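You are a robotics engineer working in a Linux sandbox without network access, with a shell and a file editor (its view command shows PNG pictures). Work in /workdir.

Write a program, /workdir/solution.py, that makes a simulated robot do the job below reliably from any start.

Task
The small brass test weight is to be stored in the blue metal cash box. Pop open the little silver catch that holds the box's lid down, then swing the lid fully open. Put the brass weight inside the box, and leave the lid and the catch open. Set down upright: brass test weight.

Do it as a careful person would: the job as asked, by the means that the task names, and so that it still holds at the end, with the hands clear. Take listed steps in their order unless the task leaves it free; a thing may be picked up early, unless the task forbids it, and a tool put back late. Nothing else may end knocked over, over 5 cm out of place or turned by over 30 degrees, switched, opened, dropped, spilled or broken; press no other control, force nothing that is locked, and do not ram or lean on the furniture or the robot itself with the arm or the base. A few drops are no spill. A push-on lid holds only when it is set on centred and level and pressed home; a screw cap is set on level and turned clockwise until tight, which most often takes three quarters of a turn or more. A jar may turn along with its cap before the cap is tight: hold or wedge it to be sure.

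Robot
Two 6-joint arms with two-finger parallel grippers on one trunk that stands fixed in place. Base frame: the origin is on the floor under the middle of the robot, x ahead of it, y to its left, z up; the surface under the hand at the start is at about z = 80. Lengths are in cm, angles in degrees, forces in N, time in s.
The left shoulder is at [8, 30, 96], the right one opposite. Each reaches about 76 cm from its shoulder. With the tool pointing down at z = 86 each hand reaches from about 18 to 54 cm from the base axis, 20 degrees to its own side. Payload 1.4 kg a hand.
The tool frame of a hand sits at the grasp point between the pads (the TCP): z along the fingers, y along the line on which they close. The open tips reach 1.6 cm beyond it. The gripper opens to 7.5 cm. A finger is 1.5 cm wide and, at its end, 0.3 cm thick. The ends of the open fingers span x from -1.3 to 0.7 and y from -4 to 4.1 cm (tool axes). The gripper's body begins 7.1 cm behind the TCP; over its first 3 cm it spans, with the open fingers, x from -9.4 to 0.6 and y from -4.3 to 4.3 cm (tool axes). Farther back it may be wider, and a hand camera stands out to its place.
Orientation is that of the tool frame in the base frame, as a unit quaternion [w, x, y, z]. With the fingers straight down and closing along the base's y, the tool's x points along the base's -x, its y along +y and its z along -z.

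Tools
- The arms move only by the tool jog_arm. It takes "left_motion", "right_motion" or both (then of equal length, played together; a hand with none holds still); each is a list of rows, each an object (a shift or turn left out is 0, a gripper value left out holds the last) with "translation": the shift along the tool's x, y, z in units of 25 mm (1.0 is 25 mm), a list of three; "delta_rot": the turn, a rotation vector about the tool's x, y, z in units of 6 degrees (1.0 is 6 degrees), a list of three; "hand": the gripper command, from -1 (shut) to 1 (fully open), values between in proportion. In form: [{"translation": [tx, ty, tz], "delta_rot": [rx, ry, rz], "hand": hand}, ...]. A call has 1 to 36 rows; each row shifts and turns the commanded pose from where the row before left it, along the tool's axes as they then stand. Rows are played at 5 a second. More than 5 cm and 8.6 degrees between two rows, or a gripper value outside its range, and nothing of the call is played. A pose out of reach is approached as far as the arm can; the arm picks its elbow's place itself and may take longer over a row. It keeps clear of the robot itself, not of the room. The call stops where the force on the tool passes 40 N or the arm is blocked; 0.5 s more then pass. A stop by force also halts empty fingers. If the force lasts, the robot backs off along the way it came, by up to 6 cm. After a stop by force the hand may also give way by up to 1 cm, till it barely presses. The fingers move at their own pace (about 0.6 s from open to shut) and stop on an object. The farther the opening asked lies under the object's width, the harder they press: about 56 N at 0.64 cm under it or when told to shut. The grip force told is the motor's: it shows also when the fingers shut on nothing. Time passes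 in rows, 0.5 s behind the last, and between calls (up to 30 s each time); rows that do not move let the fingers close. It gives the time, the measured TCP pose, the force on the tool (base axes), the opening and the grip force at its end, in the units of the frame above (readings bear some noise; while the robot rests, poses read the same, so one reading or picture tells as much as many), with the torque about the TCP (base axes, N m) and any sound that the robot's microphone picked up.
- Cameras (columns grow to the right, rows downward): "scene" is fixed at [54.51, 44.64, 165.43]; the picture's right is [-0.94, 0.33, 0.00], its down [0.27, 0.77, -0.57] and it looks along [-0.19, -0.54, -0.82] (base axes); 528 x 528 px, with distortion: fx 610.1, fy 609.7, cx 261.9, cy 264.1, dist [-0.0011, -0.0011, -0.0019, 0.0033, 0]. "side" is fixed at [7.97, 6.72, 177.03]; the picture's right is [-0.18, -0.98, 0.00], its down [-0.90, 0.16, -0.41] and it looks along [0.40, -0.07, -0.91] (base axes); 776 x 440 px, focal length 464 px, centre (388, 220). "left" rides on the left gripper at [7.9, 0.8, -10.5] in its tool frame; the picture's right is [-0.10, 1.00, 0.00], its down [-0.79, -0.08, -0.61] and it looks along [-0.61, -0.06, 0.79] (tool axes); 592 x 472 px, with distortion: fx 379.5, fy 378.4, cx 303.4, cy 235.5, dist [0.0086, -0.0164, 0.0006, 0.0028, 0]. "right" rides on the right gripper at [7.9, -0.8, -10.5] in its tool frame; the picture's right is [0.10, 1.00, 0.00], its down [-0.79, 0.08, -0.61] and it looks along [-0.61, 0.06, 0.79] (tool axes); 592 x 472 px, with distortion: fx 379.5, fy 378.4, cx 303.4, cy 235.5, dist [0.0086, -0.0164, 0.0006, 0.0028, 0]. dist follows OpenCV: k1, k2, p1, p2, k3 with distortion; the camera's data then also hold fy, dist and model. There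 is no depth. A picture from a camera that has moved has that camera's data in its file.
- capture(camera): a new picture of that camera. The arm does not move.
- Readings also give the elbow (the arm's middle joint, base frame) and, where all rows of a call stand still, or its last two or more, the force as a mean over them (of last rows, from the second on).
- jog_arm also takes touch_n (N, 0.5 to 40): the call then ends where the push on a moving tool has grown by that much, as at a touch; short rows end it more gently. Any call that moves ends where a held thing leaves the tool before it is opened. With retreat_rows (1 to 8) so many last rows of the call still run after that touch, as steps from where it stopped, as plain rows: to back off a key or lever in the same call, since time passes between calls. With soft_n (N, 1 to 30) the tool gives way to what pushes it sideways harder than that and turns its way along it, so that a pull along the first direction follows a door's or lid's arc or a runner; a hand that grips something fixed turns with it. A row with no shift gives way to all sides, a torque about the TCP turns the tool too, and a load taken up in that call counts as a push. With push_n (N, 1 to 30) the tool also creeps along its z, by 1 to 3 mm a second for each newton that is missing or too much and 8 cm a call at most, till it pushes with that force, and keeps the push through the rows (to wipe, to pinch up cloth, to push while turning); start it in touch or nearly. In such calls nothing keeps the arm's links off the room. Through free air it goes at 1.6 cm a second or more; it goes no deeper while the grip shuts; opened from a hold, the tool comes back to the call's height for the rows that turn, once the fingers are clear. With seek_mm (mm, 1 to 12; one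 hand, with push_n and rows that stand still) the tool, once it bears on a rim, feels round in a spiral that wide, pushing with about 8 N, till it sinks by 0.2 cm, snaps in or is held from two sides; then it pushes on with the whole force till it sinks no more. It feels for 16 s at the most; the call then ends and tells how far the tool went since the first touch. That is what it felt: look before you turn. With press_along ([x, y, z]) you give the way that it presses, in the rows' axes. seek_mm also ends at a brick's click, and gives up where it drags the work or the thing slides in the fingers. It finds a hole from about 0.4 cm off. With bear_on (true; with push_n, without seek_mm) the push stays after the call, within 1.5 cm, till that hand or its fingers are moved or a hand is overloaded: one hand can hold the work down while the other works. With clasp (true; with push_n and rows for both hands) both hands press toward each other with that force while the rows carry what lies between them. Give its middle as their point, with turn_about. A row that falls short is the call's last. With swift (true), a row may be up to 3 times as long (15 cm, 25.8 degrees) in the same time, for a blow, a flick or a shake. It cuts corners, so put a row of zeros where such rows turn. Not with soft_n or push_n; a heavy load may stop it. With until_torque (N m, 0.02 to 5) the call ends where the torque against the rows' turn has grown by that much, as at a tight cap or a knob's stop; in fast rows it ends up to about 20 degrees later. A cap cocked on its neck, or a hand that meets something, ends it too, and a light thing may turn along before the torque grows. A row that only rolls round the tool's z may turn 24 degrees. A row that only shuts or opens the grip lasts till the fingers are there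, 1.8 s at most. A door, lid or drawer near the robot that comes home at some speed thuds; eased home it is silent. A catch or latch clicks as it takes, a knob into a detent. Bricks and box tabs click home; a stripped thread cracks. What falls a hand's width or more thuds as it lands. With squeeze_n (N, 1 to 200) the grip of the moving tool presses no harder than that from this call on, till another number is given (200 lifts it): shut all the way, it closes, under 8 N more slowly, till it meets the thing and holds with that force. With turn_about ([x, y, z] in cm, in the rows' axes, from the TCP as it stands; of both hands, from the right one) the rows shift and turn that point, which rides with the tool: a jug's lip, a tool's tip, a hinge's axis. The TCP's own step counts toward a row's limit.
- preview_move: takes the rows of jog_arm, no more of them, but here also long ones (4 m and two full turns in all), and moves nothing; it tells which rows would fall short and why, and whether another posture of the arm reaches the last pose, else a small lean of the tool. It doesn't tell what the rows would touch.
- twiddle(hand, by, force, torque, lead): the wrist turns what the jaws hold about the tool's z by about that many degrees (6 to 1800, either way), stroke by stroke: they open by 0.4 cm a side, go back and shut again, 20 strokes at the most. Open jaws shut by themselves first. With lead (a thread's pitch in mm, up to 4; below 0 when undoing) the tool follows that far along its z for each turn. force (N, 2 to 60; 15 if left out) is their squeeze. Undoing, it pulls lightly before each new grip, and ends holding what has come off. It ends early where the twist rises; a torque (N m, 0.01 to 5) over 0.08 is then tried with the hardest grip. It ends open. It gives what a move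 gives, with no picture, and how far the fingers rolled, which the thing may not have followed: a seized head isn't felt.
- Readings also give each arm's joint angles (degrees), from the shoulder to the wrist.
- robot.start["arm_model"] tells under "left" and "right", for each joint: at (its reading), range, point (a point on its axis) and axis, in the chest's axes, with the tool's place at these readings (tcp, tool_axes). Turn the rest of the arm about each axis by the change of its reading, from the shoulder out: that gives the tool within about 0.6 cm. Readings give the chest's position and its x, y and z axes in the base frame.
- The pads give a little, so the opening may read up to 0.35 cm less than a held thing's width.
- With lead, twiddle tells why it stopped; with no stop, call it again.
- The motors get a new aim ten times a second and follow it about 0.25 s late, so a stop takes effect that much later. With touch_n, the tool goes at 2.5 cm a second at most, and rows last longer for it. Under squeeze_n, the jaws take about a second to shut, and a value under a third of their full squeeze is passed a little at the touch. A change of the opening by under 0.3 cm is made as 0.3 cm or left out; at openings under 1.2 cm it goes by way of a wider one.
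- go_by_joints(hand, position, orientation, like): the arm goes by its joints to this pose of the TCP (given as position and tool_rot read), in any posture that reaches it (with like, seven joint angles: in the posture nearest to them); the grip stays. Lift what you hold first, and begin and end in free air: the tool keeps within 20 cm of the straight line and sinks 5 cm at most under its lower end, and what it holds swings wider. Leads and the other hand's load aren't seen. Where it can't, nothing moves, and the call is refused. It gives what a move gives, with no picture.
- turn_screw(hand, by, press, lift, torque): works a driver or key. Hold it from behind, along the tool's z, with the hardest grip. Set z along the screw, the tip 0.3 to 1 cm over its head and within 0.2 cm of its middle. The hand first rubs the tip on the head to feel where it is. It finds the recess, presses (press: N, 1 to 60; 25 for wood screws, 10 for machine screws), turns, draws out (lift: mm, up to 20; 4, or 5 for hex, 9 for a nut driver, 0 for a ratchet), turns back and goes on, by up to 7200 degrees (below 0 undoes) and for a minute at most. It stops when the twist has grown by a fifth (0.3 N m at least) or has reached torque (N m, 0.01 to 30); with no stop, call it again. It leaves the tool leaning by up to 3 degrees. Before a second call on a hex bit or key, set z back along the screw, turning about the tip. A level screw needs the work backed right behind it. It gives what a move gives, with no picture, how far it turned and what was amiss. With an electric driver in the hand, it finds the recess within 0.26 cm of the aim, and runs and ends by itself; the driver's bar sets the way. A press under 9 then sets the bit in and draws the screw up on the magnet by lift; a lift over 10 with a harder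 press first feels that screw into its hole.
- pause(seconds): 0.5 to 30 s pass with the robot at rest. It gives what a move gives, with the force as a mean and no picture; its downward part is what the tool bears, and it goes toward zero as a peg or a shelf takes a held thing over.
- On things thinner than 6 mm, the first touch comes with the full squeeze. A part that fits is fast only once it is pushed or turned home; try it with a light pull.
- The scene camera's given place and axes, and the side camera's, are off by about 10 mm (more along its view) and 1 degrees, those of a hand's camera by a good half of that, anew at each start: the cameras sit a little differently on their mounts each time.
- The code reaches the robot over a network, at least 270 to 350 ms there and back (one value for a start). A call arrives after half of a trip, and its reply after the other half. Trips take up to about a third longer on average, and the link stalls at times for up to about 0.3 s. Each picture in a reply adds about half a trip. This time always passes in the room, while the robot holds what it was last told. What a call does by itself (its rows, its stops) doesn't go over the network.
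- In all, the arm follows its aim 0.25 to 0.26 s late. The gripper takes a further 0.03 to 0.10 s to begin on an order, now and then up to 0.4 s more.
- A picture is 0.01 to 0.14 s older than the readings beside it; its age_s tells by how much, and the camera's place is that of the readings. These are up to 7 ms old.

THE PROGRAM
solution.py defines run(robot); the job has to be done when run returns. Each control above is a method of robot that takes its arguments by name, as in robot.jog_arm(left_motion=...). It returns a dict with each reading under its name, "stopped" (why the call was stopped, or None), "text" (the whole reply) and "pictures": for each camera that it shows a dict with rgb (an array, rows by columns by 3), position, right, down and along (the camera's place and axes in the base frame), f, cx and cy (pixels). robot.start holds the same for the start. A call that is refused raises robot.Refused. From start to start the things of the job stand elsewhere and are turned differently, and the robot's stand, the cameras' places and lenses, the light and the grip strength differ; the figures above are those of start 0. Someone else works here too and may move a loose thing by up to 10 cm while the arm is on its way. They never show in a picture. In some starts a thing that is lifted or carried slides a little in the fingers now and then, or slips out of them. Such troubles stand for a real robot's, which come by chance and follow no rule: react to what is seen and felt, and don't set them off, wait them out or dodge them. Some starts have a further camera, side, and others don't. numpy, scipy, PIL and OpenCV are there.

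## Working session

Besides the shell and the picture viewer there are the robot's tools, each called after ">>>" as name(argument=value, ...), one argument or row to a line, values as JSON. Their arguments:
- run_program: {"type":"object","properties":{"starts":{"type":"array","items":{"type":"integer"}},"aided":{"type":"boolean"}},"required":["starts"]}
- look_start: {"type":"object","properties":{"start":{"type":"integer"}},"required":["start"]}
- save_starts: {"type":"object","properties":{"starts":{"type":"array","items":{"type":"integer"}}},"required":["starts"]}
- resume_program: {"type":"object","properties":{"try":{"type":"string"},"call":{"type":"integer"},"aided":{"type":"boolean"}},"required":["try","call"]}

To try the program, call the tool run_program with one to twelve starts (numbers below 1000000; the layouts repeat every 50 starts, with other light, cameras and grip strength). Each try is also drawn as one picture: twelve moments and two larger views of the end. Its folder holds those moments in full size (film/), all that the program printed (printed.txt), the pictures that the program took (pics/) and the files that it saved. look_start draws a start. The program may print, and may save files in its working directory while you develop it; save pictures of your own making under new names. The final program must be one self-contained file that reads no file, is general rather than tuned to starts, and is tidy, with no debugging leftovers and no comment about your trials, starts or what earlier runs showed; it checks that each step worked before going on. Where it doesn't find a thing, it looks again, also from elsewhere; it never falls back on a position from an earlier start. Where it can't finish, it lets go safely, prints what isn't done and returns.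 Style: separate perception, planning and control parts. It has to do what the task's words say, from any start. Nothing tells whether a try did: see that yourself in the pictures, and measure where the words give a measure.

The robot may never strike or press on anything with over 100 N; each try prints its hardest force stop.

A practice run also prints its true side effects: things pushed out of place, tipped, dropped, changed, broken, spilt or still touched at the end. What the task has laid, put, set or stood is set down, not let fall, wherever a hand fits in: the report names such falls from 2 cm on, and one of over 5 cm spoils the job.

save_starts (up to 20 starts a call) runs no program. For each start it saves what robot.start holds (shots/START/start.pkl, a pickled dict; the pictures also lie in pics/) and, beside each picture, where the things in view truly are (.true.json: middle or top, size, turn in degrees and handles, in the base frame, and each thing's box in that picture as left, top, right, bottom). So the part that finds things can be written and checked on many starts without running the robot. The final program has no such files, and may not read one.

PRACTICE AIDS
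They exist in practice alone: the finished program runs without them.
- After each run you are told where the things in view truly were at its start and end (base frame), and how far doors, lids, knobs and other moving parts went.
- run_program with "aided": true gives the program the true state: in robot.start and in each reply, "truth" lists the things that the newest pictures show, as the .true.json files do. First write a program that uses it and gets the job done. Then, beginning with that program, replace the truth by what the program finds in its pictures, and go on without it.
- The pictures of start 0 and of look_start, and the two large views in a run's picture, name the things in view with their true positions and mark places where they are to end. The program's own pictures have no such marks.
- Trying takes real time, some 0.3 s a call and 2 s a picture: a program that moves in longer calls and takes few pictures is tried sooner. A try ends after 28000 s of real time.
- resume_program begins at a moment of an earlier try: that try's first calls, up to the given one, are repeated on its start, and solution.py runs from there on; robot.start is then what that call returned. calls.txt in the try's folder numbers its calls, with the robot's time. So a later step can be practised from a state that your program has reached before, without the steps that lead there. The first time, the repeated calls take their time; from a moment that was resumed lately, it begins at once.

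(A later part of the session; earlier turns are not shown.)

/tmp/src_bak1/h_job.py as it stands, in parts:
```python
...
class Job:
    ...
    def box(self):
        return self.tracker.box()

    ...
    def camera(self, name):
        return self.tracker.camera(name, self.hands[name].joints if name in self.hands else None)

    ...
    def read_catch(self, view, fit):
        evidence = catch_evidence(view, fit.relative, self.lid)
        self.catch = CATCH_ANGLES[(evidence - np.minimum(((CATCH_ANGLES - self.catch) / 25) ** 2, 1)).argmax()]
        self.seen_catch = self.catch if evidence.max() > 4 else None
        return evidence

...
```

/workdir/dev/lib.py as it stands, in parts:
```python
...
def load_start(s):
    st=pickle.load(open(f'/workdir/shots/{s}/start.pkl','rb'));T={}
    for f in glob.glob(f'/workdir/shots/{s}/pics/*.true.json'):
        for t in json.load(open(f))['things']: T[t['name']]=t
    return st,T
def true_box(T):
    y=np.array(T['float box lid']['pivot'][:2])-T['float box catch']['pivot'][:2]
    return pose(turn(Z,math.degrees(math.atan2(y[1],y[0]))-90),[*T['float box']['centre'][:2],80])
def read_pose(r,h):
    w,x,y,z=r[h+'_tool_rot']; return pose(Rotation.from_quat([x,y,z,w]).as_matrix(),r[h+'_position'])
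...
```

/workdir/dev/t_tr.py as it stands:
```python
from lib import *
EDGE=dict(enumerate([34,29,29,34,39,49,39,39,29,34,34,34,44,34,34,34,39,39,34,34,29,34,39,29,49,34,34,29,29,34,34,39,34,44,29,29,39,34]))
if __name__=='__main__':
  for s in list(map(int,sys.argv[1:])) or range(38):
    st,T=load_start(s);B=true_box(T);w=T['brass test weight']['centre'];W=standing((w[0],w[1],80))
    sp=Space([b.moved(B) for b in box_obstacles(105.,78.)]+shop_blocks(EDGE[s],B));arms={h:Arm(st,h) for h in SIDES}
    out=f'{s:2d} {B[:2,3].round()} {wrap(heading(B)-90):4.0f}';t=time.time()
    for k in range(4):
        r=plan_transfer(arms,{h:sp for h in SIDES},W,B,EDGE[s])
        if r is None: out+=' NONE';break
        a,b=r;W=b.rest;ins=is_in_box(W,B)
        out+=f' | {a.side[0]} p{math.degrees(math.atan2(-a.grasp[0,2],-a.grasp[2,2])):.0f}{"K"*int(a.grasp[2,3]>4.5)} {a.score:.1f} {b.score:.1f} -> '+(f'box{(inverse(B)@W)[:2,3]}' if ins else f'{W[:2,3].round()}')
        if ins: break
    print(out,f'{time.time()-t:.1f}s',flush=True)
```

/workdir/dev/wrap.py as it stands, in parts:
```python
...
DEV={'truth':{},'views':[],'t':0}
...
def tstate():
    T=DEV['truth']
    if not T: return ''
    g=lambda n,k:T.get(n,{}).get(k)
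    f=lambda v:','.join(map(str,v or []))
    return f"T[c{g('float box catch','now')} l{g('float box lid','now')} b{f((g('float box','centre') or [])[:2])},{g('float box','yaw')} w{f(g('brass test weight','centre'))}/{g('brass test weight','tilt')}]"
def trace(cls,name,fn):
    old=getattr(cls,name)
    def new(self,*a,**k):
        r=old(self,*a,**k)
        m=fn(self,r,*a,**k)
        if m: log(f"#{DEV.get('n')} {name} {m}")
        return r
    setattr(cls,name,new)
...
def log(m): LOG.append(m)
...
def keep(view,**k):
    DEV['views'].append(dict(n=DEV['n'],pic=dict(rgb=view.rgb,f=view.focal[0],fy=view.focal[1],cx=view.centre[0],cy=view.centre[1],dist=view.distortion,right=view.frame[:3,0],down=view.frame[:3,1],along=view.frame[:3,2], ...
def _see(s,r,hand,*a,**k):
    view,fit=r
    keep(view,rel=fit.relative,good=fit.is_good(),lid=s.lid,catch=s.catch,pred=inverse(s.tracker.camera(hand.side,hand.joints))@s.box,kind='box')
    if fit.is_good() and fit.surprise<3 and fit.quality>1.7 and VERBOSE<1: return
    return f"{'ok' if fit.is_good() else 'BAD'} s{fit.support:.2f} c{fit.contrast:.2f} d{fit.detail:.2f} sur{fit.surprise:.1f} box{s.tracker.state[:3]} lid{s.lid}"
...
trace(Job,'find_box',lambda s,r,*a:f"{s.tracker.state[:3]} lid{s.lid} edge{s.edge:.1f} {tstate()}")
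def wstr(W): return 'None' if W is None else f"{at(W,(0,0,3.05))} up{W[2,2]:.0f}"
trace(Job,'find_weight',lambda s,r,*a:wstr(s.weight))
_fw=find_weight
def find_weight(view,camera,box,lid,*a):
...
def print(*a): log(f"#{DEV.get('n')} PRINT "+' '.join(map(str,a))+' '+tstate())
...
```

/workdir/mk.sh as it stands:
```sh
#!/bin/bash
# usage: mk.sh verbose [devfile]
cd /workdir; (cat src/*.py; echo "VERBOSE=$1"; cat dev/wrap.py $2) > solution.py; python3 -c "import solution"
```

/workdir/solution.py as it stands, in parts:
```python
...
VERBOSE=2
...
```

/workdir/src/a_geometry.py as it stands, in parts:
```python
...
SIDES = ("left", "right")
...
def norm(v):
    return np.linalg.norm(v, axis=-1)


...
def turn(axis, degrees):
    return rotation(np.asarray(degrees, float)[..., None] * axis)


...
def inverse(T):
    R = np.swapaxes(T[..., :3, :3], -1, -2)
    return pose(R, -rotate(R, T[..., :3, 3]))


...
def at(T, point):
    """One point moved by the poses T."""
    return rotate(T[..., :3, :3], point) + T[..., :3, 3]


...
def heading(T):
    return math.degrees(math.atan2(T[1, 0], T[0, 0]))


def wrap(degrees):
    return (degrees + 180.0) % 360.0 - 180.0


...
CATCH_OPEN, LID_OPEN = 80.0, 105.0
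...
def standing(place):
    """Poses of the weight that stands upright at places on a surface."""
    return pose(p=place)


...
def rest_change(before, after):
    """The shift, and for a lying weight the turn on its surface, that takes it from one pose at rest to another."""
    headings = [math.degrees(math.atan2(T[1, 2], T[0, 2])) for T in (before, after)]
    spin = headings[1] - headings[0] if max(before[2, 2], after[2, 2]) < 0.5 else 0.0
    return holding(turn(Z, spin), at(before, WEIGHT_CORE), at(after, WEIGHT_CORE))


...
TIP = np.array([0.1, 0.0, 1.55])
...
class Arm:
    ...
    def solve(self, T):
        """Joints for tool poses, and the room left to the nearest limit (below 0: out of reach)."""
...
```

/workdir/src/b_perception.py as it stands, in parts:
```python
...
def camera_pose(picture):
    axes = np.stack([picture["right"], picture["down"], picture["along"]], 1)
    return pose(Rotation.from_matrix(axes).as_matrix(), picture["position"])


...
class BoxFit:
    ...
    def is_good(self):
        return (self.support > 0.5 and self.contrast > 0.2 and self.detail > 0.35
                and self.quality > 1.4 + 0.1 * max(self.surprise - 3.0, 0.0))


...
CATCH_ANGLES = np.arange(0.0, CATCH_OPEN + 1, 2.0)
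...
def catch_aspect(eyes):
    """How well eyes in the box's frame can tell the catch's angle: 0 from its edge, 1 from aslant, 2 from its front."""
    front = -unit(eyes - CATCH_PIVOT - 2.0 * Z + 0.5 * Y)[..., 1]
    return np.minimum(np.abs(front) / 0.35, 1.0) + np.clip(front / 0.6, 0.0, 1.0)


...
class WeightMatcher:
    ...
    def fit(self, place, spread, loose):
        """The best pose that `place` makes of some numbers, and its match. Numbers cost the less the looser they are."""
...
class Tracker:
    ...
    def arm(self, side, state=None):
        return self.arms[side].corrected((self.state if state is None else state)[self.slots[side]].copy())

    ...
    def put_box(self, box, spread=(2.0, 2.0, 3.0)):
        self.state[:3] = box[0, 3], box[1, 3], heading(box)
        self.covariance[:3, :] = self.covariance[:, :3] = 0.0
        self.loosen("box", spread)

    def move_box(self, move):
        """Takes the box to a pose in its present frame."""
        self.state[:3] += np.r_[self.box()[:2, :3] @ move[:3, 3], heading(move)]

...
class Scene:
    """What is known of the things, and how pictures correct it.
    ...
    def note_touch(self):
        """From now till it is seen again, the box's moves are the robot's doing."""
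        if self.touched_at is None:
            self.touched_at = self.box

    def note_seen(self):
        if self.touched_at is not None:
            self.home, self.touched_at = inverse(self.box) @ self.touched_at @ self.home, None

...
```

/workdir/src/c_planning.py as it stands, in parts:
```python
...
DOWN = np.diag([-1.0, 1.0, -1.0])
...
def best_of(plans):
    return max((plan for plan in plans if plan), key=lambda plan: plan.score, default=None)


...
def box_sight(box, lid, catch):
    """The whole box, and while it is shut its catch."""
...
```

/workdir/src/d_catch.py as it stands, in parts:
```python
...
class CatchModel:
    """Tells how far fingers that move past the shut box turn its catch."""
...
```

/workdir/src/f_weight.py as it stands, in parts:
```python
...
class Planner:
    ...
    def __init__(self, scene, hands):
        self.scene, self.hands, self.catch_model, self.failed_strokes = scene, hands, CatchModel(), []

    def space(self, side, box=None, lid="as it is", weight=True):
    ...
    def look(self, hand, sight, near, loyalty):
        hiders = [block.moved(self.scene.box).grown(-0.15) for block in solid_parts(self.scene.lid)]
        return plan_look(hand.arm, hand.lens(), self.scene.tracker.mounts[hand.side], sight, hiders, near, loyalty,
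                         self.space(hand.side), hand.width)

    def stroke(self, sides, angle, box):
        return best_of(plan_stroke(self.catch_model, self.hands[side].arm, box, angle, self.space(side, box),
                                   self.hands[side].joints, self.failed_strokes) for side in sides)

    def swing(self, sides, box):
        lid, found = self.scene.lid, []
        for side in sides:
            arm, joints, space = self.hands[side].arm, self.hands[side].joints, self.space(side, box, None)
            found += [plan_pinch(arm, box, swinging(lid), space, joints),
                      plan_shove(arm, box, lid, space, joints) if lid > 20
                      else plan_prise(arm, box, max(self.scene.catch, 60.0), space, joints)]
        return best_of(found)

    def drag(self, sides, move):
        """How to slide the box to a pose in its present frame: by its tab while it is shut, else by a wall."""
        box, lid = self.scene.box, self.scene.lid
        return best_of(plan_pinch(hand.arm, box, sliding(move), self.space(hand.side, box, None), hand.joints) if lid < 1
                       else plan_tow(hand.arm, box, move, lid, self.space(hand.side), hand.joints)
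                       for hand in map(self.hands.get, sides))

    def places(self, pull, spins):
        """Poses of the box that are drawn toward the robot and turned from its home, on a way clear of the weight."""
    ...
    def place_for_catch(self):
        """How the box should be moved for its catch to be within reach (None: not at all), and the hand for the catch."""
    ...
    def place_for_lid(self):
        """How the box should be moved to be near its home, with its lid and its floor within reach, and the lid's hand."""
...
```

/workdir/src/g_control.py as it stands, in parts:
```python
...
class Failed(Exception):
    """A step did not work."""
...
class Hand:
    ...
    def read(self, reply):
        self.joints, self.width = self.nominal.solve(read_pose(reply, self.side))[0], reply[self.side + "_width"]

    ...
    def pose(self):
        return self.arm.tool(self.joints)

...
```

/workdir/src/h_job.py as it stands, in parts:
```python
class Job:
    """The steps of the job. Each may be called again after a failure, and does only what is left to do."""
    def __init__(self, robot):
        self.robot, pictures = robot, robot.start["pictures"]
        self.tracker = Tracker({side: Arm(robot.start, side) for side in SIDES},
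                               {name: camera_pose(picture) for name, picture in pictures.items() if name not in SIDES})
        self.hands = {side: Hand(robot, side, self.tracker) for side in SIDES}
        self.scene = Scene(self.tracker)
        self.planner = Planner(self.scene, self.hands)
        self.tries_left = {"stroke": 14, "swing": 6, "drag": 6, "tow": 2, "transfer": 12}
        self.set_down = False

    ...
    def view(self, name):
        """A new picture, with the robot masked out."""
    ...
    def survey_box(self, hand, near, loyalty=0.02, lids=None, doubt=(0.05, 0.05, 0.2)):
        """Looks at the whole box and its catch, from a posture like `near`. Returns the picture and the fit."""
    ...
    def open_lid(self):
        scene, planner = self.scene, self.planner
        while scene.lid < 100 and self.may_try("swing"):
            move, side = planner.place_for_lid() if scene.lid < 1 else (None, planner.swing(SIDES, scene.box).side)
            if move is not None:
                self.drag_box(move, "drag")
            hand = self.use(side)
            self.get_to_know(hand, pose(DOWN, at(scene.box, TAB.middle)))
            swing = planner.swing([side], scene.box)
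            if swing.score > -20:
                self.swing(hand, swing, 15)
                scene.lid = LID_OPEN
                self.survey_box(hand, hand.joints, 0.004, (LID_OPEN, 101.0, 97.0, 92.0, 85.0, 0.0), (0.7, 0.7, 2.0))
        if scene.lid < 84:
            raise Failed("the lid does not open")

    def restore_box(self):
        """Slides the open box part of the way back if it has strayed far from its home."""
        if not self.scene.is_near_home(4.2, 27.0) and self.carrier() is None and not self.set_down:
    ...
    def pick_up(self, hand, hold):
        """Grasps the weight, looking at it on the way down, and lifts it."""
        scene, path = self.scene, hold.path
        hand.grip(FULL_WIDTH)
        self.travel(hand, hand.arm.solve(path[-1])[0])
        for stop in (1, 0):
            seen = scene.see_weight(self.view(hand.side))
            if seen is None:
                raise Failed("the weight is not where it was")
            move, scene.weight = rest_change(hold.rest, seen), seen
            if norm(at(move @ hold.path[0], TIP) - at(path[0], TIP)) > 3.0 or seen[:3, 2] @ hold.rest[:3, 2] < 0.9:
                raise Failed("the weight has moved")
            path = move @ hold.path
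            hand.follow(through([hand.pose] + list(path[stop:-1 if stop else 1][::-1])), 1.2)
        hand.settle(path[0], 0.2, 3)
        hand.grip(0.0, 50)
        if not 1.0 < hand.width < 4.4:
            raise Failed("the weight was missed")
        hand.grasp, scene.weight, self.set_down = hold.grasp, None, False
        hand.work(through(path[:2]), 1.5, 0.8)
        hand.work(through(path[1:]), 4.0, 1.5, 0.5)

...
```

```bash
cd /workdir; python3 - <<'E'
def sub(path, a, b, n=1):
    s=open(path).read(); assert s.count(a)>=1,(path,a); open(path,'w').write(s.replace(a,b,n))
J='src/h_job.py'
sub(J,'''            if seen is None:
                raise Failed("the weight is not where it was")
            move, scene.weight = rest_change(hold.rest, seen), seen
            if norm(at(move @ hold.path[0], TIP) - at(path[0], TIP)) > 3.0 or seen[:3, 2] @ hold.rest[:3, 2] < 0.9:
                raise Failed("the weight has moved")
            path = move @ hold.path
''','''            if seen is None and stop:
                raise Failed("the weight is not where it was")
            if seen is not None:
                before, path, scene.weight = path, rest_change(hold.rest, seen) @ hold.path, seen
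                if norm(at(path[0], TIP) - at(before[0], TIP)) > 3.0 or seen[:3, 2] @ hold.rest[:3, 2] < 0.9:
                    raise Failed("the weight has moved")
''')
sub(J,'''            if swing.score > -20:
                self.swing(hand, swing, 15)
                scene.lid = LID_OPEN
                self.survey_box(hand, hand.joints, 0.004, (LID_OPEN, 101.0, 97.0, 92.0, 85.0, 0.0), (0.7, 0.7, 2.0))
''','''            if swing.score > -20:
                planner.tried_swings.append(swing)
                self.swing(hand, swing, 15)
                scene.lid = LID_OPEN
                self.survey_box(hand, hand.joints, 0.004, (LID_OPEN, 101.0, 97.0, 92.0, 85.0, 0.0), (0.7, 0.7, 2.0))
            if scene.lid < 1:
                scene.read_catch(*self.survey_box(hand, hand.joints))
                raise Failed("the lid has stayed shut")
''')
W='src/f_weight.py'
sub(W,'''        self.scene, self.hands, self.catch_model, self.failed_strokes = scene, hands, CatchModel(), []
''','''        self.scene, self.hands, self.catch_model = scene, hands, CatchModel()
        self.failed_strokes, self.tried_swings = [], []
''')
sub(W,'''        return best_of(found)
''','''        for swing in filter(None, found):
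            swing.score -= 1.5 * sum((tried.side, tried.held) == (swing.side, swing.held) for tried in self.tried_swings)
        return best_of(found)
''')
s=open('dev/wrap.py').read()
i=s.index('def _see(');j=s.index('def wstr')
s=s[:i]+'''def _see(s,fit,view,*a,**k):
    keep(view,rel=fit.relative,good=fit.is_good(),lid=s.lid,catch=s.catch,pred=inverse(s.camera(view))@s.box,kind='box')
    if fit.is_good() and fit.surprise<3 and fit.quality>1.7 and VERBOSE<1: return
    return f"{view.name[0]} {'ok' if fit.is_good() else 'BAD'} s{fit.support:.2f} c{fit.contrast:.2f} d{fit.detail:.2f} sur{fit.surprise:.1f} box{s.tracker.state[:3]} lid{s.lid}"
trace(Scene,'see_box',_see)
def _pc(s,r,hand,p): return f"{p.side} {p.score:.1f} {p.angle.min():.0f}-{p.angle.max():.0f} tip{at(p.start,TIP)} way{p.way} len{p.length:.1f} z{p.start[:3,2]} x{p.start[:3,0]} slack{hand.slack/hand.SLACK}"
if VERBOSE: trace(Job,'push_catch',_pc)
_ce=catch_evidence
def catch_evidence(view,rel,lid):
    r=_ce(view,rel,lid);DEV['ev']=f"seen {CATCH_ANGLES[r.argmax()]:.0f} ({r.max():.1f}) asp{catch_aspect(inverse(rel)[:3,3]):.1f}";return r
def home(s): return f"home[{norm(s.home[:3,3]):.1f},{heading(s.home):.0f}]"
_rc=Scene.read_catch
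def _rc2(s,v,f):
    b=s.catch;_rc(s,v,f);log(f"#{DEV.get('n')} read_catch exp {b:.0f} {DEV['ev']} -> {s.catch:.0f} {tstate()}")
Scene.read_catch=_rc2
trace(Job,'swing',lambda s,r,hand,p,q:f"{p.side} w{p.held} legs{len(p.legs)} {p.score:.1f} {tstate()}")
def mstr(r): return f"{'stay' if r[0] is None else (r[0][:2,3].round(1).tolist(),round(heading(r[0])))} {r[1]}"
trace(Planner,'place_for_catch',lambda s,r:mstr(r))
trace(Planner,'place_for_lid',lambda s,r:mstr(r))
trace(Job,'drag_box',lambda s,r,*a:f"{home(s.scene)} {tstate()}")
trace(Job,'open_lid',lambda s,r,*a:f"{s.scene.lid} {home(s.scene)} {tstate()}")
trace(Scene,'find_box',lambda s,r,*a:f"{r} {s.tracker.state[:3]} lid{s.lid} edge{s.edge or 0:.1f} {home(s)} {tstate()}")
'''+s[j:]
s=s.replace("trace(Job,'find_weight',lambda s,r,*a:wstr(s.weight))\n","")
open('dev/wrap.py','w').write(s)
E
cat > dev/fake.py <<'E'
from lib import *
from t_tr import EDGE
class R:
    Refused=KeyError
def fake(s):
    st,T=load_start(s);r=R();r.start=st;j=Job(r);sc=j.scene
    j.tracker.put_box(true_box(T));sc.edge=EDGE[s];w=T['brass test weight']['centre'];sc.weight=standing((w[0],w[1],80))
    for side,h in j.hands.items():
        j.tracker.mounts[side]=inverse(read_pose(st,side))@camera_pose(st['pictures'][side])
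        o=np.sign(h.pose[1,3]);h.rest=h.joints=h.arm.solve(pose(turn(Z,25.*o)@turn(Y,-15.)@DOWN,(29.,42.*o,103.)))[0]
    return j
def mstr(r): return f"{'stay' if r[0] is None else (r[0][:2,3].round(1).tolist(),round(heading(r[0])))} {r[1]}"
if __name__=='__main__':
  for s in map(int,sys.argv[1:]):
    j=fake(s);sc=j.scene;t=time.time();out=f'{s}'
    def mv(m):
        if m is not None: sc.note_touch();j.tracker.move_box(m);sc.note_seen()
    r=j.planner.place_for_catch();out+=f' catch {mstr(r)} {time.time()-t:.0f}s';mv(r[0])
    h=j.hands[r[1]];h.width=0
    for c in (0,78):
        q=j.planner.look(h,box_sight(sc.box,0,c),h.arm.solve(sc.box@j.planner.stroke([h.side],min(c,52),sc.box).hover)[0],.02)
        out+=f' asp{catch_aspect((inverse(sc.box)@j.tracker.camera(h.side,q))[:3,3]):.1f}'
    sc.catch=78;t=time.time()
    r=j.planner.place_for_lid();out+=f' lid {mstr(r)} {time.time()-t:.0f}s';mv(r[0])
    sc.lid=105;d=j.planner.drag(SIDES,pose(turn(Z,8),(1,1,0)));out+=f' tow {d.side[0]} {d.score:.1f} home {norm(sc.home[:3,3]):.1f} {heading(sc.home):.0f}'
    print(out,flush=True)
E
./mk.sh 1; cd dev; (python3 fake.py 9 10 12 19 16 22 4 0 > /tmp/a.txt 2>&1 &  python3 fake.py 25 29 33 36 27 24 5 > /tmp/b.txt 2>&1; wait); cat /tmp/a.txt /tmp/b.txt
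```

```text
9 catch ([-0.7, 3.9], -45) right 36s asp1.7 asp1.8 lid ([1.6, -1.1], 45) left 4s tow l -1.7 home 2.0 0
10 catch ([-1.4, 3.8], -45) right 36s asp2.0 asp1.9 lid ([1.8, -0.8], 45) right 10s tow r -26.3 home 2.0 -0
12 catch ([-1.1, 1.7], -20) right 29s asp1.0 asp1.9 lid stay right 3s tow r -0.6 home 2.0 20
19 catch ([0.6, 1.9], 20) left 20s asp2.0 asp2.0 lid stay left 4s tow l -0.5 home 2.0 -20
16 catch stay right 4s asp1.0 asp2.0 lid ([-1.6, 1.1], -20) right 15s tow r -0.5 home 2.0 20
22 catch ([1.5, 1.4], 20) left 19s asp2.0 asp2.0 lid stay right 4s tow r -0.6 home 2.0 -20
4 catch stay right 6s asp2.0 asp2.0 lid stay right 14s tow r -0.6 home 0.0 0
0 catch stay right 7s asp2.0 asp2.0 lid stay left 5s tow r -0.4 home 0.0 0
25 catch ([-1.0, 1.8], -20) right 31s asp1.0 asp2.0 lid stay right 13s tow r -0.6 home 2.0 20
29 catch ([0.1, 4.0], 70) left 40s asp2.0 asp2.0 lid ([-1.9, -0.6], -50) left 13s tow l -0.7 home 2.0 -20
33 catch ([-1.4, 3.8], 45) left 43s asp2.0 asp2.0 lid ([-0.8, -1.8], -45) left 12s tow r -37.9 home 2.0 0
36 catch stay right 5s asp2.0 asp2.0 lid stay right 13s tow r -0.7 home 0.0 0
27 catch stay right 30s asp1.0 asp0.9 lid stay left 5s tow l -0.6 home 0.0 0
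24 catch stay left 6s asp2.0 asp2.0 lid stay left 5s tow l -0.6 home 0.0 0
5 catch stay left 6s asp2.0 asp1.8 lid stay left 4s tow l -0.5 home 0.0 0
```

```bash
cd /workdir/dev; cat > o4.py <<'E'
from fake import *
j=fake(36);sc=j.scene;sc.catch=78;P=j.planner
for side in SIDES:
    s=P.swing([side],sc.box);print(side,s.score,s.held)
for g in P.places(2,(0,-20,20)):
    s=P.swing(SIDES,g);m=inverse(sc.box)@g;print(heading(m),s.side,s.score,s.held,[(h,round(P.drag([h],m).score,1)) for h in SIDES])
E
python3 o4.py; cd ..; ./mk.sh 1; wc -l solution.py
```

```text
left -81.03498567519974 5.0
right -14.718299196291062 0.0
7.14223692943852e-16 right -5.052080741473748 0.8 [('left', np.float64(-74.2)), ('right', np.float64(-67.8))]
-20.0 right -1.4494794744094137 0.0 [('left', np.float64(-115.4)), ('right', np.float64(-67.8))]
20.0 left -28.26275680100855 5.0 [('left', np.float64(-76.2)), ('right', np.float64(-28.4))]
2400 solution.py
```

>>> run_program(
  starts=[9,0,14,16,4,18],
  aided=true,
)

```text
start 9: the program ran to its end; ended at 406 s after 183 calls; force stops 0; side effects: none; picture: runs/013_start9/film.png
truly, at the start (base frame, cm): float box catch middle [63.4, -11.5, 85.5], turned to 0.0 degrees (shut 0.0, open 80.0); float box lid middle [54.7, -12.5, 87.9], turned to -0.0 degrees (shut 0.0, open 105.0); brass test weight middle [39.3, 24.2, 83.0], turned 41.0 degrees; float box middle [54.5, -12.7, 83.7], turned 99.0 degrees; print key middle [71.5, 38.0, 85.8], slid to -0.0 (shut 0.0, open 0.4); scale power switch middle [73.8, 30.8, 85.8], turned to -9.0 degrees (shut 9.0, open -9.0); onion key middle [71.5, 44.4, 85.8], slid to -0.0 (shut 0.0, open 0.4); label printer middle [74.6, 22.1, 83.6], turned -90.0 degrees; lime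 key middle [71.5, 49.0, 85.8], slid to -0.0 (shut 0.0, open 0.4); tare key middle [75.9, 39.0, 85.8], slid to -0.0 (shut 0.0, open 0.4); chilli key middle [75.9, 44.4, 85.8], slid to -0.0 (shut 0.0, open 0.4); avocado key middle [71.5, 53.6, 85.8], slid to -0.0 (shut 0.0, open 0.4); label roll lid middle [79.5, 22.1, 87.6], turned to -0.0 degrees (shut 0.0, open 105.0); cucumber key middle [75.9, 49.0, 85.8], slid to -0.0 (shut 0.0, open 0.4); tomato key middle [75.9, 53.6, 85.8], slid to -0.0 (shut 0.0, open 0.4)
truly, at the end (base frame, cm): float box catch middle [60.2, -11.1, 84.7], turned to 80.0 degrees (shut 0.0, open 80.0); float box lid middle [41.9, -16.8, 95.8], turned to 105.0 degrees (shut 0.0, open 105.0); brass test weight middle [54.4, -21.2, 83.3], turned -74.0 degrees; float box top [51.5, -13.5, 80.3], turned 110.0 degrees; float box middle [51.5, -13.5, 83.7], turned 110.0 degrees
truly, parts that move: float box catch turns from 0 (shut) to 80 (open) degrees: 0 at the start, 0 to 80 on the way, 80 at the end; float box lid turns from 0 (shut) to 105 (open) degrees: -0 at the start, -0 to 105 on the way, 105 at the end; print key slides from 0 (shut) to 4 (open) mm: -0 at the start, -0 to -0 on the way, -0 at the end; scale power switch turns from 9 (shut) to -9 (open) degrees: -9 at the start, -9 to -9 on the way, -9 at the end; onion key slides from 0 (shut) to 4 (open) mm: -0 at the start, -0 to -0 on the way, -0 at the end; lime key slides from 0 (shut) to 4 (open) mm: -0 at the start, -0 to -0 on the way, -0 at the end; tare key slides from 0 (shut) to 4 (open) mm: -0 at the start, -0 to -0 on the way, -0 at the end; chilli key slides from 0 (shut) to 4 (open) mm: -0 at the start, -0 to -0 on the way, -0 at the end

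start 0: the program ran to its end; ended at 418 s after 228 calls; force stops 0; side effects: none; picture: runs/013_start0/film.png
truly, at the start (base frame, cm): float box catch middle [35.6, -3.1, 85.5], turned to 0.0 degrees (shut 0.0, open 80.0); float box lid middle [44.4, -3.4, 87.9], turned to -0.0 degrees (shut 0.0, open 105.0); brass test weight middle [58.6, 17.6, 83.0], turned -93.0 degrees; float box middle [44.6, -3.2, 83.7], turned -89.0 degrees; print key middle [71.5, 33.0, 85.8], slid to -0.0 (shut 0.0, open 0.4); onion key middle [71.5, 39.4, 85.8], slid to -0.0 (shut 0.0, open 0.4); scale power switch middle [73.8, 25.8, 85.8], turned to -9.0 degrees (shut 9.0, open -9.0); lime key middle [71.5, 44.0, 85.8], slid to -0.0 (shut 0.0, open 0.4); tare key middle [75.9, 34.0, 85.8], slid to -0.0 (shut 0.0, open 0.4); avocado key middle [71.5, 48.6, 85.8], slid to -0.0 (shut 0.0, open 0.4); label printer middle [74.6, 17.1, 83.6], turned -90.0 degrees; chilli key middle [75.9, 39.4, 85.8], slid to -0.0 (shut 0.0, open 0.4); cucumber key middle [75.9, 44.0, 85.8], slid to -0.0 (shut 0.0, open 0.4); tomato key middle [75.9, 48.6, 85.8], slid to -0.0 (shut 0.0, open 0.4); label roll lid middle [79.5, 17.1, 87.6], turned to -0.0 degrees (shut 0.0, open 105.0)
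truly, at the end (base frame, cm): float box catch middle [38.3, -3.2, 84.7], turned to 80.0 degrees (shut 0.0, open 80.0); float box lid middle [57.5, -3.2, 95.8], turned to 105.0 degrees (shut 0.0, open 105.0); brass test weight middle [47.0, -1.7, 83.3], turned -29.0 degrees; float box top [47.3, -3.5, 80.3], turned -87.0 degrees
truly, parts that move: float box catch turns from 0 (shut) to 80 (open) degrees: 0 at the start, 0 to 80 on the way, 80 at the end; float box lid turns from 0 (shut) to 105 (open) degrees: -0 at the start, -0 to 105 on the way, 105 at the end; print key slides from 0 (shut) to 4 (open) mm: -0 at the start, -0 to -0 on the way, -0 at the end; onion key slides from 0 (shut) to 4 (open) mm: -0 at the start, -0 to -0 on the way, -0 at the end; scale power switch turns from 9 (shut) to -9 (open) degrees: -9 at the start, -9 to -9 on the way, -9 at the end; lime key slides from 0 (shut) to 4 (open) mm: -0 at the start, -0 to -0 on the way, -0 at the end; tare key slides from 0 (shut) to 4 (open) mm: -0 at the start, -0 to -0 on the way, -0 at the end; avocado key slides from 0 (shut) to 4 (open) mm: -0 at the start, -0 to -0 on the way, -0 at the end

start 14: the program ran to its end; ended at 265 s after 131 calls; force stops 0; side effects: none; picture: runs/013_start14/film.png
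truly, at the start (base frame, cm): float box catch middle [51.8, 0.8, 85.5], turned to 0.0 degrees (shut 0.0, open 80.0); float box lid middle [53.4, -7.8, 87.9], turned to -0.0 degrees (shut 0.0, open 105.0); brass test weight middle [41.9, 17.9, 83.0], turned 46.0 degrees; float box middle [53.7, -8.0, 83.7], turned -166.0 degrees; print key middle [71.5, 33.0, 85.8], slid to -0.0 (shut 0.0, open 0.4); onion key middle [71.5, 39.4, 85.8], slid to -0.0 (shut 0.0, open 0.4); scale power switch middle [73.8, 25.8, 85.8], turned to -9.0 degrees (shut 9.0, open -9.0); lime key middle [71.5, 44.0, 85.8], slid to -0.0 (shut 0.0, open 0.4); tare key middle [75.9, 34.0, 85.8], slid to -0.0 (shut 0.0, open 0.4); avocado key middle [71.5, 48.6, 85.8], slid to -0.0 (shut 0.0, open 0.4); label printer middle [74.6, 17.1, 83.6], turned -90.0 degrees; chilli key middle [75.9, 39.4, 85.8], slid to -0.0 (shut 0.0, open 0.4); cucumber key middle [75.9, 44.0, 85.8], slid to -0.0 (shut 0.0, open 0.4); tomato key middle [75.9, 48.6, 85.8], slid to -0.0 (shut 0.0, open 0.4); label roll lid middle [79.5, 17.1, 87.6], turned to -0.0 degrees (shut 0.0, open 105.0)
truly, at the end (base frame, cm): float box catch middle [52.1, 0.5, 84.7], turned to 79.1 degrees (shut 0.0, open 80.0); float box lid middle [56.3, -18.2, 95.8], turned to 105.0 degrees (shut 0.0, open 105.0); brass test weight middle [51.1, -7.9, 83.3], turned 46.0 degrees; float box top [53.8, -8.3, 80.3], turned -165.0 degrees
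truly, parts that move: float box catch turns from 0 (shut) to 80 (open) degrees: 0 at the start, 0 to 80 on the way, 79.1 at the end; float box lid turns from 0 (shut) to 105 (open) degrees: -0 at the start, -0 to 105 on the way, 105 at the end; print key slides from 0 (shut) to 4 (open) mm: -0 at the start, -0 to -0 on the way, -0 at the end; onion key slides from 0 (shut) to 4 (open) mm: -0 at the start, -0 to -0 on the way, -0 at the end; scale power switch turns from 9 (shut) to -9 (open) degrees: -9 at the start, -9 to -9 on the way, -9 at the end; lime key slides from 0 (shut) to 4 (open) mm: -0 at the start, -0 to -0 on the way, -0 at the end; tare key slides from 0 (shut) to 4 (open) mm: -0 at the start, -0 to -0 on the way, -0 at the end; avocado key slides from 0 (shut) to 4 (open) mm: -0 at the start, -0 to -0 on the way, -0 at the end

start 16: the program ran to its end; ended at 442 s after 226 calls; force stops 0; side effects: none; picture: runs/013_start16/film.png
truly, at the start (base frame, cm): float box catch middle [65.7, -16.5, 85.5], turned to 0.0 degrees (shut 0.0, open 80.0); float box lid middle [58.8, -11.1, 87.9], turned to -0.0 degrees (shut 0.0, open 105.0); brass test weight middle [46.2, 19.0, 83.0], turned -74.0 degrees; float box middle [58.5, -11.1, 83.7], turned 55.0 degrees; label printer middle [79.6, 27.1, 83.6], turned -90.0 degrees; onion key middle [76.5, 49.4, 85.8], slid to -0.0 (shut 0.0, open 0.4); lime key middle [76.5, 54.0, 85.8], slid to -0.0 (shut 0.0, open 0.4)
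truly, at the end (base frame, cm): float box catch middle [60.3, -16.3, 84.7], turned to 80.0 degrees (shut 0.0, open 80.0); float box lid middle [50.1, 0.0, 95.8], turned to 105.0 degrees (shut 0.0, open 105.0); brass test weight middle [63.5, -3.6, 83.3], turned -95.0 degrees; float box top [55.7, -8.5, 80.3], turned 35.0 degrees
truly, parts that move: float box catch turns from 0 (shut) to 80 (open) degrees: 0 at the start, 0 to 80 on the way, 80 at the end; float box lid turns from 0 (shut) to 105 (open) degrees: -0 at the start, -0 to 105 on the way, 105 at the end; onion key slides from 0 (shut) to 4 (open) mm: -0 at the start, -0 to -0 on the way, -0 at the end; lime key slides from 0 (shut) to 4 (open) mm: -0 at the start, -0 to -0 on the way, -0 at the end; dial scale needle turns from -45 (shut) to 390 (open) degrees: 0.2 at the start, 0.2 to 0.2 on the way, 0.2 at the end; zero key slides from 0 (shut) to 4 (open) mm: -0 at the start, -0 to -0 on the way, -0 at the end; double zero key slides from 0 (shut) to 4 (open) mm: -0 at the start, -0 to -0 on the way, -0 at the end; one key slides from 0 (shut) to 4 (open) mm: -0 at the start, -0 to -0 on the way, -0 at the end

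start 4: the program ran to its end; ended at 764 s after 315 calls; force stops 0; side effects: cash box was pushed out of place; picture: runs/013_start4/film.png
truly, at the start (base frame, cm): float box catch middle [64.8, -6.4, 85.5], turned to 0.0 degrees (shut 0.0, open 80.0); float box lid middle [63.6, 2.3, 87.9], turned to -0.0 degrees (shut 0.0, open 105.0); brass test weight middle [54.6, 33.2, 83.0], turned -60.0 degrees; float box middle [63.4, 2.5, 83.7], turned 11.0 degrees; print key middle [76.5, 43.0, 85.8], slid to -0.0 (shut 0.0, open 0.4); scale power switch middle [78.8, 35.8, 85.8], turned to -9.0 degrees (shut 9.0, open -9.0); label printer middle [79.6, 27.1, 83.6], turned -90.0 degrees; onion key middle [76.5, 49.4, 85.8], slid to -0.0 (shut 0.0, open 0.4); tare key middle [80.9, 44.0, 85.8], slid to -0.0 (shut 0.0, open 0.4); lime key middle [76.5, 54.0, 85.8], slid to -0.0 (shut 0.0, open 0.4); label roll lid middle [84.5, 27.1, 87.6], turned to -0.0 degrees (shut 0.0, open 105.0)
truly, at the end (base frame, cm): float box catch middle [55.6, 5.0, 84.7], turned to 80.0 degrees (shut 0.0, open 80.0); float box lid middle [62.8, 22.7, 95.8], turned to 105.0 degrees (shut 0.0, open 105.0); brass test weight middle [54.6, 33.2, 83.0], turned -60.0 degrees; float box top [59.2, 13.2, 80.3], turned -19.0 degrees
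truly, parts that move: float box catch turns from 0 (shut) to 80 (open) degrees: 0 at the start, 0 to 80 on the way, 80 at the end; float box lid turns from 0 (shut) to 105 (open) degrees: -0 at the start, -0 to 105 on the way, 105 at the end; print key slides from 0 (shut) to 4 (open) mm: -0 at the start, -0 to -0 on the way, -0 at the end; scale power switch turns from 9 (shut) to -9 (open) degrees: -9 at the start, -9 to -9 on the way, -9 at the end; onion key slides from 0 (shut) to 4 (open) mm: -0 at the start, -0 to -0 on the way, -0 at the end; tare key slides from 0 (shut) to 4 (open) mm: -0 at the start, -0 to -0 on the way, -0 at the end; lime key slides from 0 (shut) to 4 (open) mm: -0 at the start, -0 to -0 on the way, -0 at the end; label roll lid turns from 0 (shut) to 105 (open) degrees: -0 at the start, -0 to -0 on the way, -0 at the end

start 18: the program ran to its end; ended at 280 s after 140 calls; force stops 0; side effects: none; picture: runs/013_start18/film.png
truly, at the start (base frame, cm): float box catch middle [44.8, 17.9, 85.5], turned to 0.0 degrees (shut 0.0, open 80.0); float box lid middle [46.1, 9.2, 87.9], turned to -0.0 degrees (shut 0.0, open 105.0); brass test weight middle [46.4, 28.0, 83.0], turned -96.0 degrees; float box middle [46.3, 9.0, 83.7], turned -168.0 degrees; print key middle [71.5, 43.0, 85.8], slid to -0.0 (shut 0.0, open 0.4); scale power switch middle [73.8, 35.8, 85.8], turned to -9.0 degrees (shut 9.0, open -9.0); label printer middle [74.6, 27.1, 83.6], turned -90.0 degrees; onion key middle [71.5, 49.4, 85.8], slid to -0.0 (shut 0.0, open 0.4); tare key middle [75.9, 44.0, 85.8], slid to -0.0 (shut 0.0, open 0.4); lime key middle [71.5, 54.0, 85.8], slid to -0.0 (shut 0.0, open 0.4); label roll lid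 middle [79.5, 27.1, 87.6], turned to -0.0 degrees (shut 0.0, open 105.0); chilli key middle [75.9, 49.4, 85.8], slid to -0.0 (shut 0.0, open 0.4)
truly, at the end (base frame, cm): float box catch middle [45.7, 17.1, 84.7], turned to 80.0 degrees (shut 0.0, open 80.0); float box lid middle [48.3, -1.9, 95.8], turned to 105.0 degrees (shut 0.0, open 105.0); brass test weight middle [43.3, 7.5, 83.3], turned -140.0 degrees; float box top [46.6, 8.1, 80.3], turned -170.0 degrees; float box middle [46.6, 8.1, 83.7], turned -170.0 degrees
truly, parts that move: float box catch turns from 0 (shut) to 80 (open) degrees: 0 at the start, 0 to 80 on the way, 80 at the end; float box lid turns from 0 (shut) to 105 (open) degrees: -0 at the start, -0 to 105 on the way, 105 at the end; print key slides from 0 (shut) to 4 (open) mm: -0 at the start, -0 to -0 on the way, -0 at the end; scale power switch turns from 9 (shut) to -9 (open) degrees: -9 at the start, -9 to -9 on the way, -9 at the end; onion key slides from 0 (shut) to 4 (open) mm: -0 at the start, -0 to -0 on the way, -0 at the end; tare key slides from 0 (shut) to 4 (open) mm: -0 at the start, -0 to -0 on the way, -0 at the end; lime key slides from 0 (shut) to 4 (open) mm: -0 at the start, -0 to -0 on the way, -0 at the end; label roll lid turns from 0 (shut) to 105 (open) degrees: -0 at the start, -0 to -0 on the way, -0 at the end
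```

```bash
cd /workdir/runs; grep -v " play " 013_start4/log.txt | cut -c1-210 | head -90
```

```text
#10 find_box True [64.9   3.61 11.15] lid0.0 edge41.9 home[0.0,0] T[c0.0 l-0.0 b63.4,2.5,11.0 w54.6,33.2,83.0/0]
#12  weight scene 0.81 [56.37 34.81 82.78] up1
#12  weight side 0.86 [55.81 34.38 82.7 ] up1
#12 place_for_catch stay right
#15 see_box r ok s0.90 c0.74 d0.69 sur1.9 box[63.69  3.31 10.74] lid0.0
#15 read_catch exp 0 seen 0 (10.8) asp1.9 -> 0 T[c0.0 l-0.0 b63.4,2.5,11.0 w54.6,33.2,83.0/0]
#17 see_box r ok s0.91 c0.46 d0.66 sur2.7 box[63.23  3.23 11.33] lid0.0
#19 see_box r ok s0.88 c0.48 d0.56 sur0.8 box[63.21  3.23 11.34] lid0.0
#40 see_box r ok s0.91 c0.81 d0.57 sur1.1 box[63.25  2.86 11.18] lid0.0
#40 read_catch exp 48 seen 50 (12.1) asp1.9 -> 50 T[c48.9 l-0.0 b63.4,2.5,11.0 w54.6,33.2,83.0/0]
#40 push_catch right -2.0 40-40 tip[ 2.97 -8.63  9.32] way[-0.99 -0.   -0.13] len4.8 z[ 0.62  0.77 -0.18] x[-0.76  0.52 -0.4 ] slack[1.16 2.15 2.5  2.5  0.96 1.58]
#42 see_box r ok s0.98 c0.46 d0.75 sur1.2 box[63.19  2.9  11.19] lid0.0
#44 see_box r ok s0.83 c0.45 d0.72 sur2.0 box[63.19  2.85 11.06] lid0.0
#68 see_box r ok s0.81 c0.67 d0.60 sur0.8 box[63.15  2.98 11.57] lid0.0
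#68 read_catch exp 80 seen 80 (11.3) asp1.8 -> 80 T[c80.0 l-0.0 b63.4,2.5,11.0 w54.6,33.2,83.0/0]
#68 push_catch right -1.2 80-80 tip[-1.77 -8.85  9.34] way[-0.38 -0.01 -0.93] len3.7 z[ 0.7   0.2  -0.69] x[-0.08  0.98  0.21] slack[1.07 1.91 2.48 1.64 1.07 1.29]
#68 place_for_lid stay right
#72 see_box r ok s0.82 c0.49 d0.67 sur0.6 box[63.15  2.96 11.48] lid0.0
#74 see_box r ok s0.70 c0.51 d0.60 sur1.4 box[63.14  2.99 11.48] lid0.0
#106 swing right w0.0 legs3 -0.3 T[c80.0 l93.2 b63.4,5.9,13.0 w54.6,33.2,83.0/0]
#108 see_box r ok s0.69 c0.58 d0.71 sur4.0 box[63.56  5.4  12.2 ] lid97.0
#111 see_box l ok s0.65 c0.57 d0.48 sur1.2 box[63.74  5.6  12.1 ] lid97.0
#114 see_box l BAD s0.23 c0.24 d0.50 sur3.3 box[63.74  5.6  12.1 ] lid97.0
#116 see_box l BAD s0.26 c0.26 d0.60 sur3.4 box[63.74  5.6  12.1 ] lid97.0
#128 swing left w0.8 legs1 -0.2 T[c80.0 l105.0 b63.4,5.9,13.0 w54.6,33.2,83.0/0]
#130 see_box l ok s0.70 c0.65 d0.50 sur0.9 box[63.96  5.4  11.76] lid0.0
#132 see_box l ok s0.68 c0.67 d0.36 sur1.6 box[63.82  5.55 11.83] lid0.0
#132 read_catch exp 80 seen 52 (2.3) asp0.5 -> 56 T[c80.0 l105.0 b63.4,5.9,13.0 w54.6,33.2,83.0/0]
#132 PRINT A step failed: the lid has stayed shut. T[c80.0 l105.0 b63.4,5.9,13.0 w54.6,33.2,83.0/0]
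#136 find_box True [62.83  7.52 11.93] lid0.0 edge41.9 home[2.1,-1] T[c80.0 l105.0 b63.2,6.3,11.0 w54.6,33.2,83.0/0]
#139 find_box True [ 60.16  14.64 -14.1 ] lid0.0 edge41.9 home[2.1,-1] T[c80.0 l105.0 b59.6,12.1,-15.0 w54.6,33.2,83.0/0]
#141  weight scene 0.00 None
#141  weight side 0.52 [54.23 34.14 82.86] up1
#144  weight left 0.90 [55.76 32.68 82.38] up1
#145 place_for_catch stay left
#148 see_box l BAD s0.81 c0.53 d0.17 sur1.1 box[ 60.16  14.64 -14.1 ] lid0.0
#148 PRINT A step failed: the box is not as expected. T[c80.0 l105.0 b59.6,12.1,-15.0 w54.6,33.2,83.0/0]
#152 find_box True [ 59.57  13.56 -13.91] lid0.0 edge41.9 home[2.1,-1] T[c80.0 l105.0 b59.6,12.1,-15.0 w54.6,33.2,83.0/0]
#155 find_box True [ 60.21  14.68 -14.34] lid0.0 edge41.9 home[2.1,-1] T[c80.0 l105.0 b59.6,12.1,-15.0 w54.6,33.2,83.0/0]
#157  weight scene 0.00 None
#157  weight side 0.52 [54.17 34.35 82.7 ] up1
#160  weight left 0.89 [55.8  32.56 82.4 ] up1
#161 place_for_catch stay left
#164 see_box l BAD s0.90 c0.56 d0.15 sur0.9 box[ 60.21  14.68 -14.34] lid0.0
#164 PRINT A step failed: the box is not as expected. T[c80.0 l105.0 b59.6,12.1,-15.0 w54.6,33.2,83.0/0]
#168 find_box True [ 58.99  12.53 -13.91] lid0.0 edge41.9 home[2.1,-1] T[c80.0 l105.0 b59.6,12.1,-15.0 w54.6,33.2,83.0/0]
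#171 find_box True [ 60.22  14.83 -14.03] lid0.0 edge41.9 home[2.1,-1] T[c80.0 l105.0 b59.6,12.1,-15.0 w54.6,33.2,83.0/0]
#173  weight scene 0.00 None
#173  weight side 0.52 [54.27 34.49 82.78] up1
#176  weight left 0.90 [55.74 32.59 82.37] up1
#177 place_for_catch stay left
#180 see_box l BAD s0.79 c0.53 d0.20 sur1.2 box[ 60.22  14.83 -14.03] lid0.0
#180 PRINT A step failed: the box is not as expected. T[c80.0 l105.0 b59.6,12.1,-15.0 w54.6,33.2,83.0/0]
#184 find_box True [ 59.1   12.75 -15.56] lid0.0 edge41.9 home[2.1,-1] T[c80.0 l105.0 b59.6,12.1,-15.0 w54.6,33.2,83.0/0]
#187 find_box True [ 60.21  14.72 -14.48] lid0.0 edge41.9 home[2.1,-1] T[c80.0 l105.0 b59.6,12.1,-15.0 w54.6,33.2,83.0/0]
#189  weight scene 0.00 None
#189  weight side 0.52 [54.13 34.46 82.85] up1
#192  weight left 0.89 [55.79 32.56 82.42] up1
#193 place_for_catch stay left
#196 see_box l BAD s0.75 c0.60 d0.20 sur1.6 box[ 60.21  14.72 -14.48] lid0.0
#196 PRINT A step failed: the box is not as expected. T[c80.0 l105.0 b59.6,12.1,-15.0 w54.6,33.2,83.0/0]
#200 find_box True [ 58.98  12.6  -13.97] lid0.0 edge41.9 home[2.1,-1] T[c80.0 l105.0 b59.6,12.1,-15.0 w54.6,33.2,83.0/0]
#203 find_box True [ 60.18  15.74 -16.53] lid0.0 edge41.9 home[2.1,-1] T[c80.0 l105.0 b59.4,12.6,-17.0 w54.6,33.2,83.0/0]
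#205  weight scene 0.00 None
#205  weight side 0.10 [78.84 38.08 83.03] up1
#208  weight left 0.90 [55.6  32.7  82.55] up1
#209 place_for_catch stay left
#212 see_box l BAD s0.77 c0.55 d0.15 sur1.2 box[ 60.18  15.74 -16.53] lid0.0
#212 PRINT A step failed: the box is not as expected. T[c80.0 l105.0 b59.4,12.6,-17.0 w54.6,33.2,83.0/0]
#216 find_box True [ 58.93  13.4  -18.05] lid0.0 edge41.9 home[2.1,-1] T[c80.0 l105.0 b59.4,12.6,-17.0 w54.6,33.2,83.0/0]
#219 find_box True [ 60.15  15.74 -16.49] lid0.0 edge41.9 home[2.1,-1] T[c80.0 l105.0 b59.4,12.6,-17.0 w54.6,33.2,83.0/0]
#221  weight scene 0.00 None
#221  weight side 0.10 [78.66 37.63 82.97] up1
#224  weight left 0.90 [55.74 32.54 82.4 ] up1
#225 place_for_catch stay left
#228 see_box l BAD s0.74 c0.51 d0.31 sur1.6 box[ 60.15  15.74 -16.49] lid0.0
#228 PRINT A step failed: the box is not as expected. T[c80.0 l105.0 b59.4,12.6,-17.0 w54.6,33.2,83.0/0]
#232 find_box True [ 58.76  13.25 -16.39] lid0.0 edge41.9 home[2.1,-1] T[c80.0 l105.0 b59.4,12.6,-17.0 w54.6,33.2,83.0/0]
#235 find_box True [ 59.75  15.08 -16.42] lid0.0 edge41.9 home[2.1,-1] T[c80.0 l105.0 b59.4,12.6,-17.0 w54.6,33.2,83.0/0]
#237  weight scene 0.00 None
#237  weight side 0.28 [54.41 34.53 82.91] up1
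#240  weight left 0.89 [55.8  32.65 82.37] up1
#241 place_for_catch stay left
#244 see_box l BAD s0.62 c0.49 d0.33 sur1.3 box[ 59.75  15.08 -16.42] lid0.0
#244 PRINT A step failed: the box is not as expected. T[c80.0 l105.0 b59.4,12.6,-17.0 w54.6,33.2,83.0/0]
#248 find_box True [ 59.33  14.18 -16.31] lid0.0 edge41.9 home[2.1,-1] T[c80.0 l105.0 b59.4,12.6,-17.0 w54.6,33.2,83.0/0]
#251 find_box True [ 59.77  15.05 -16.47] lid0.0 edge41.9 home[2.1,-1] T[c80.0 l105.0 b59.4,12.6,-17.0 w54.6,33.2,83.0/0]
#253  weight scene 0.00 None
#253  weight side 0.10 [78.59 37.8  83.  ] up1
#256  weight left 0.90 [55.66 32.64 82.48] up1
```

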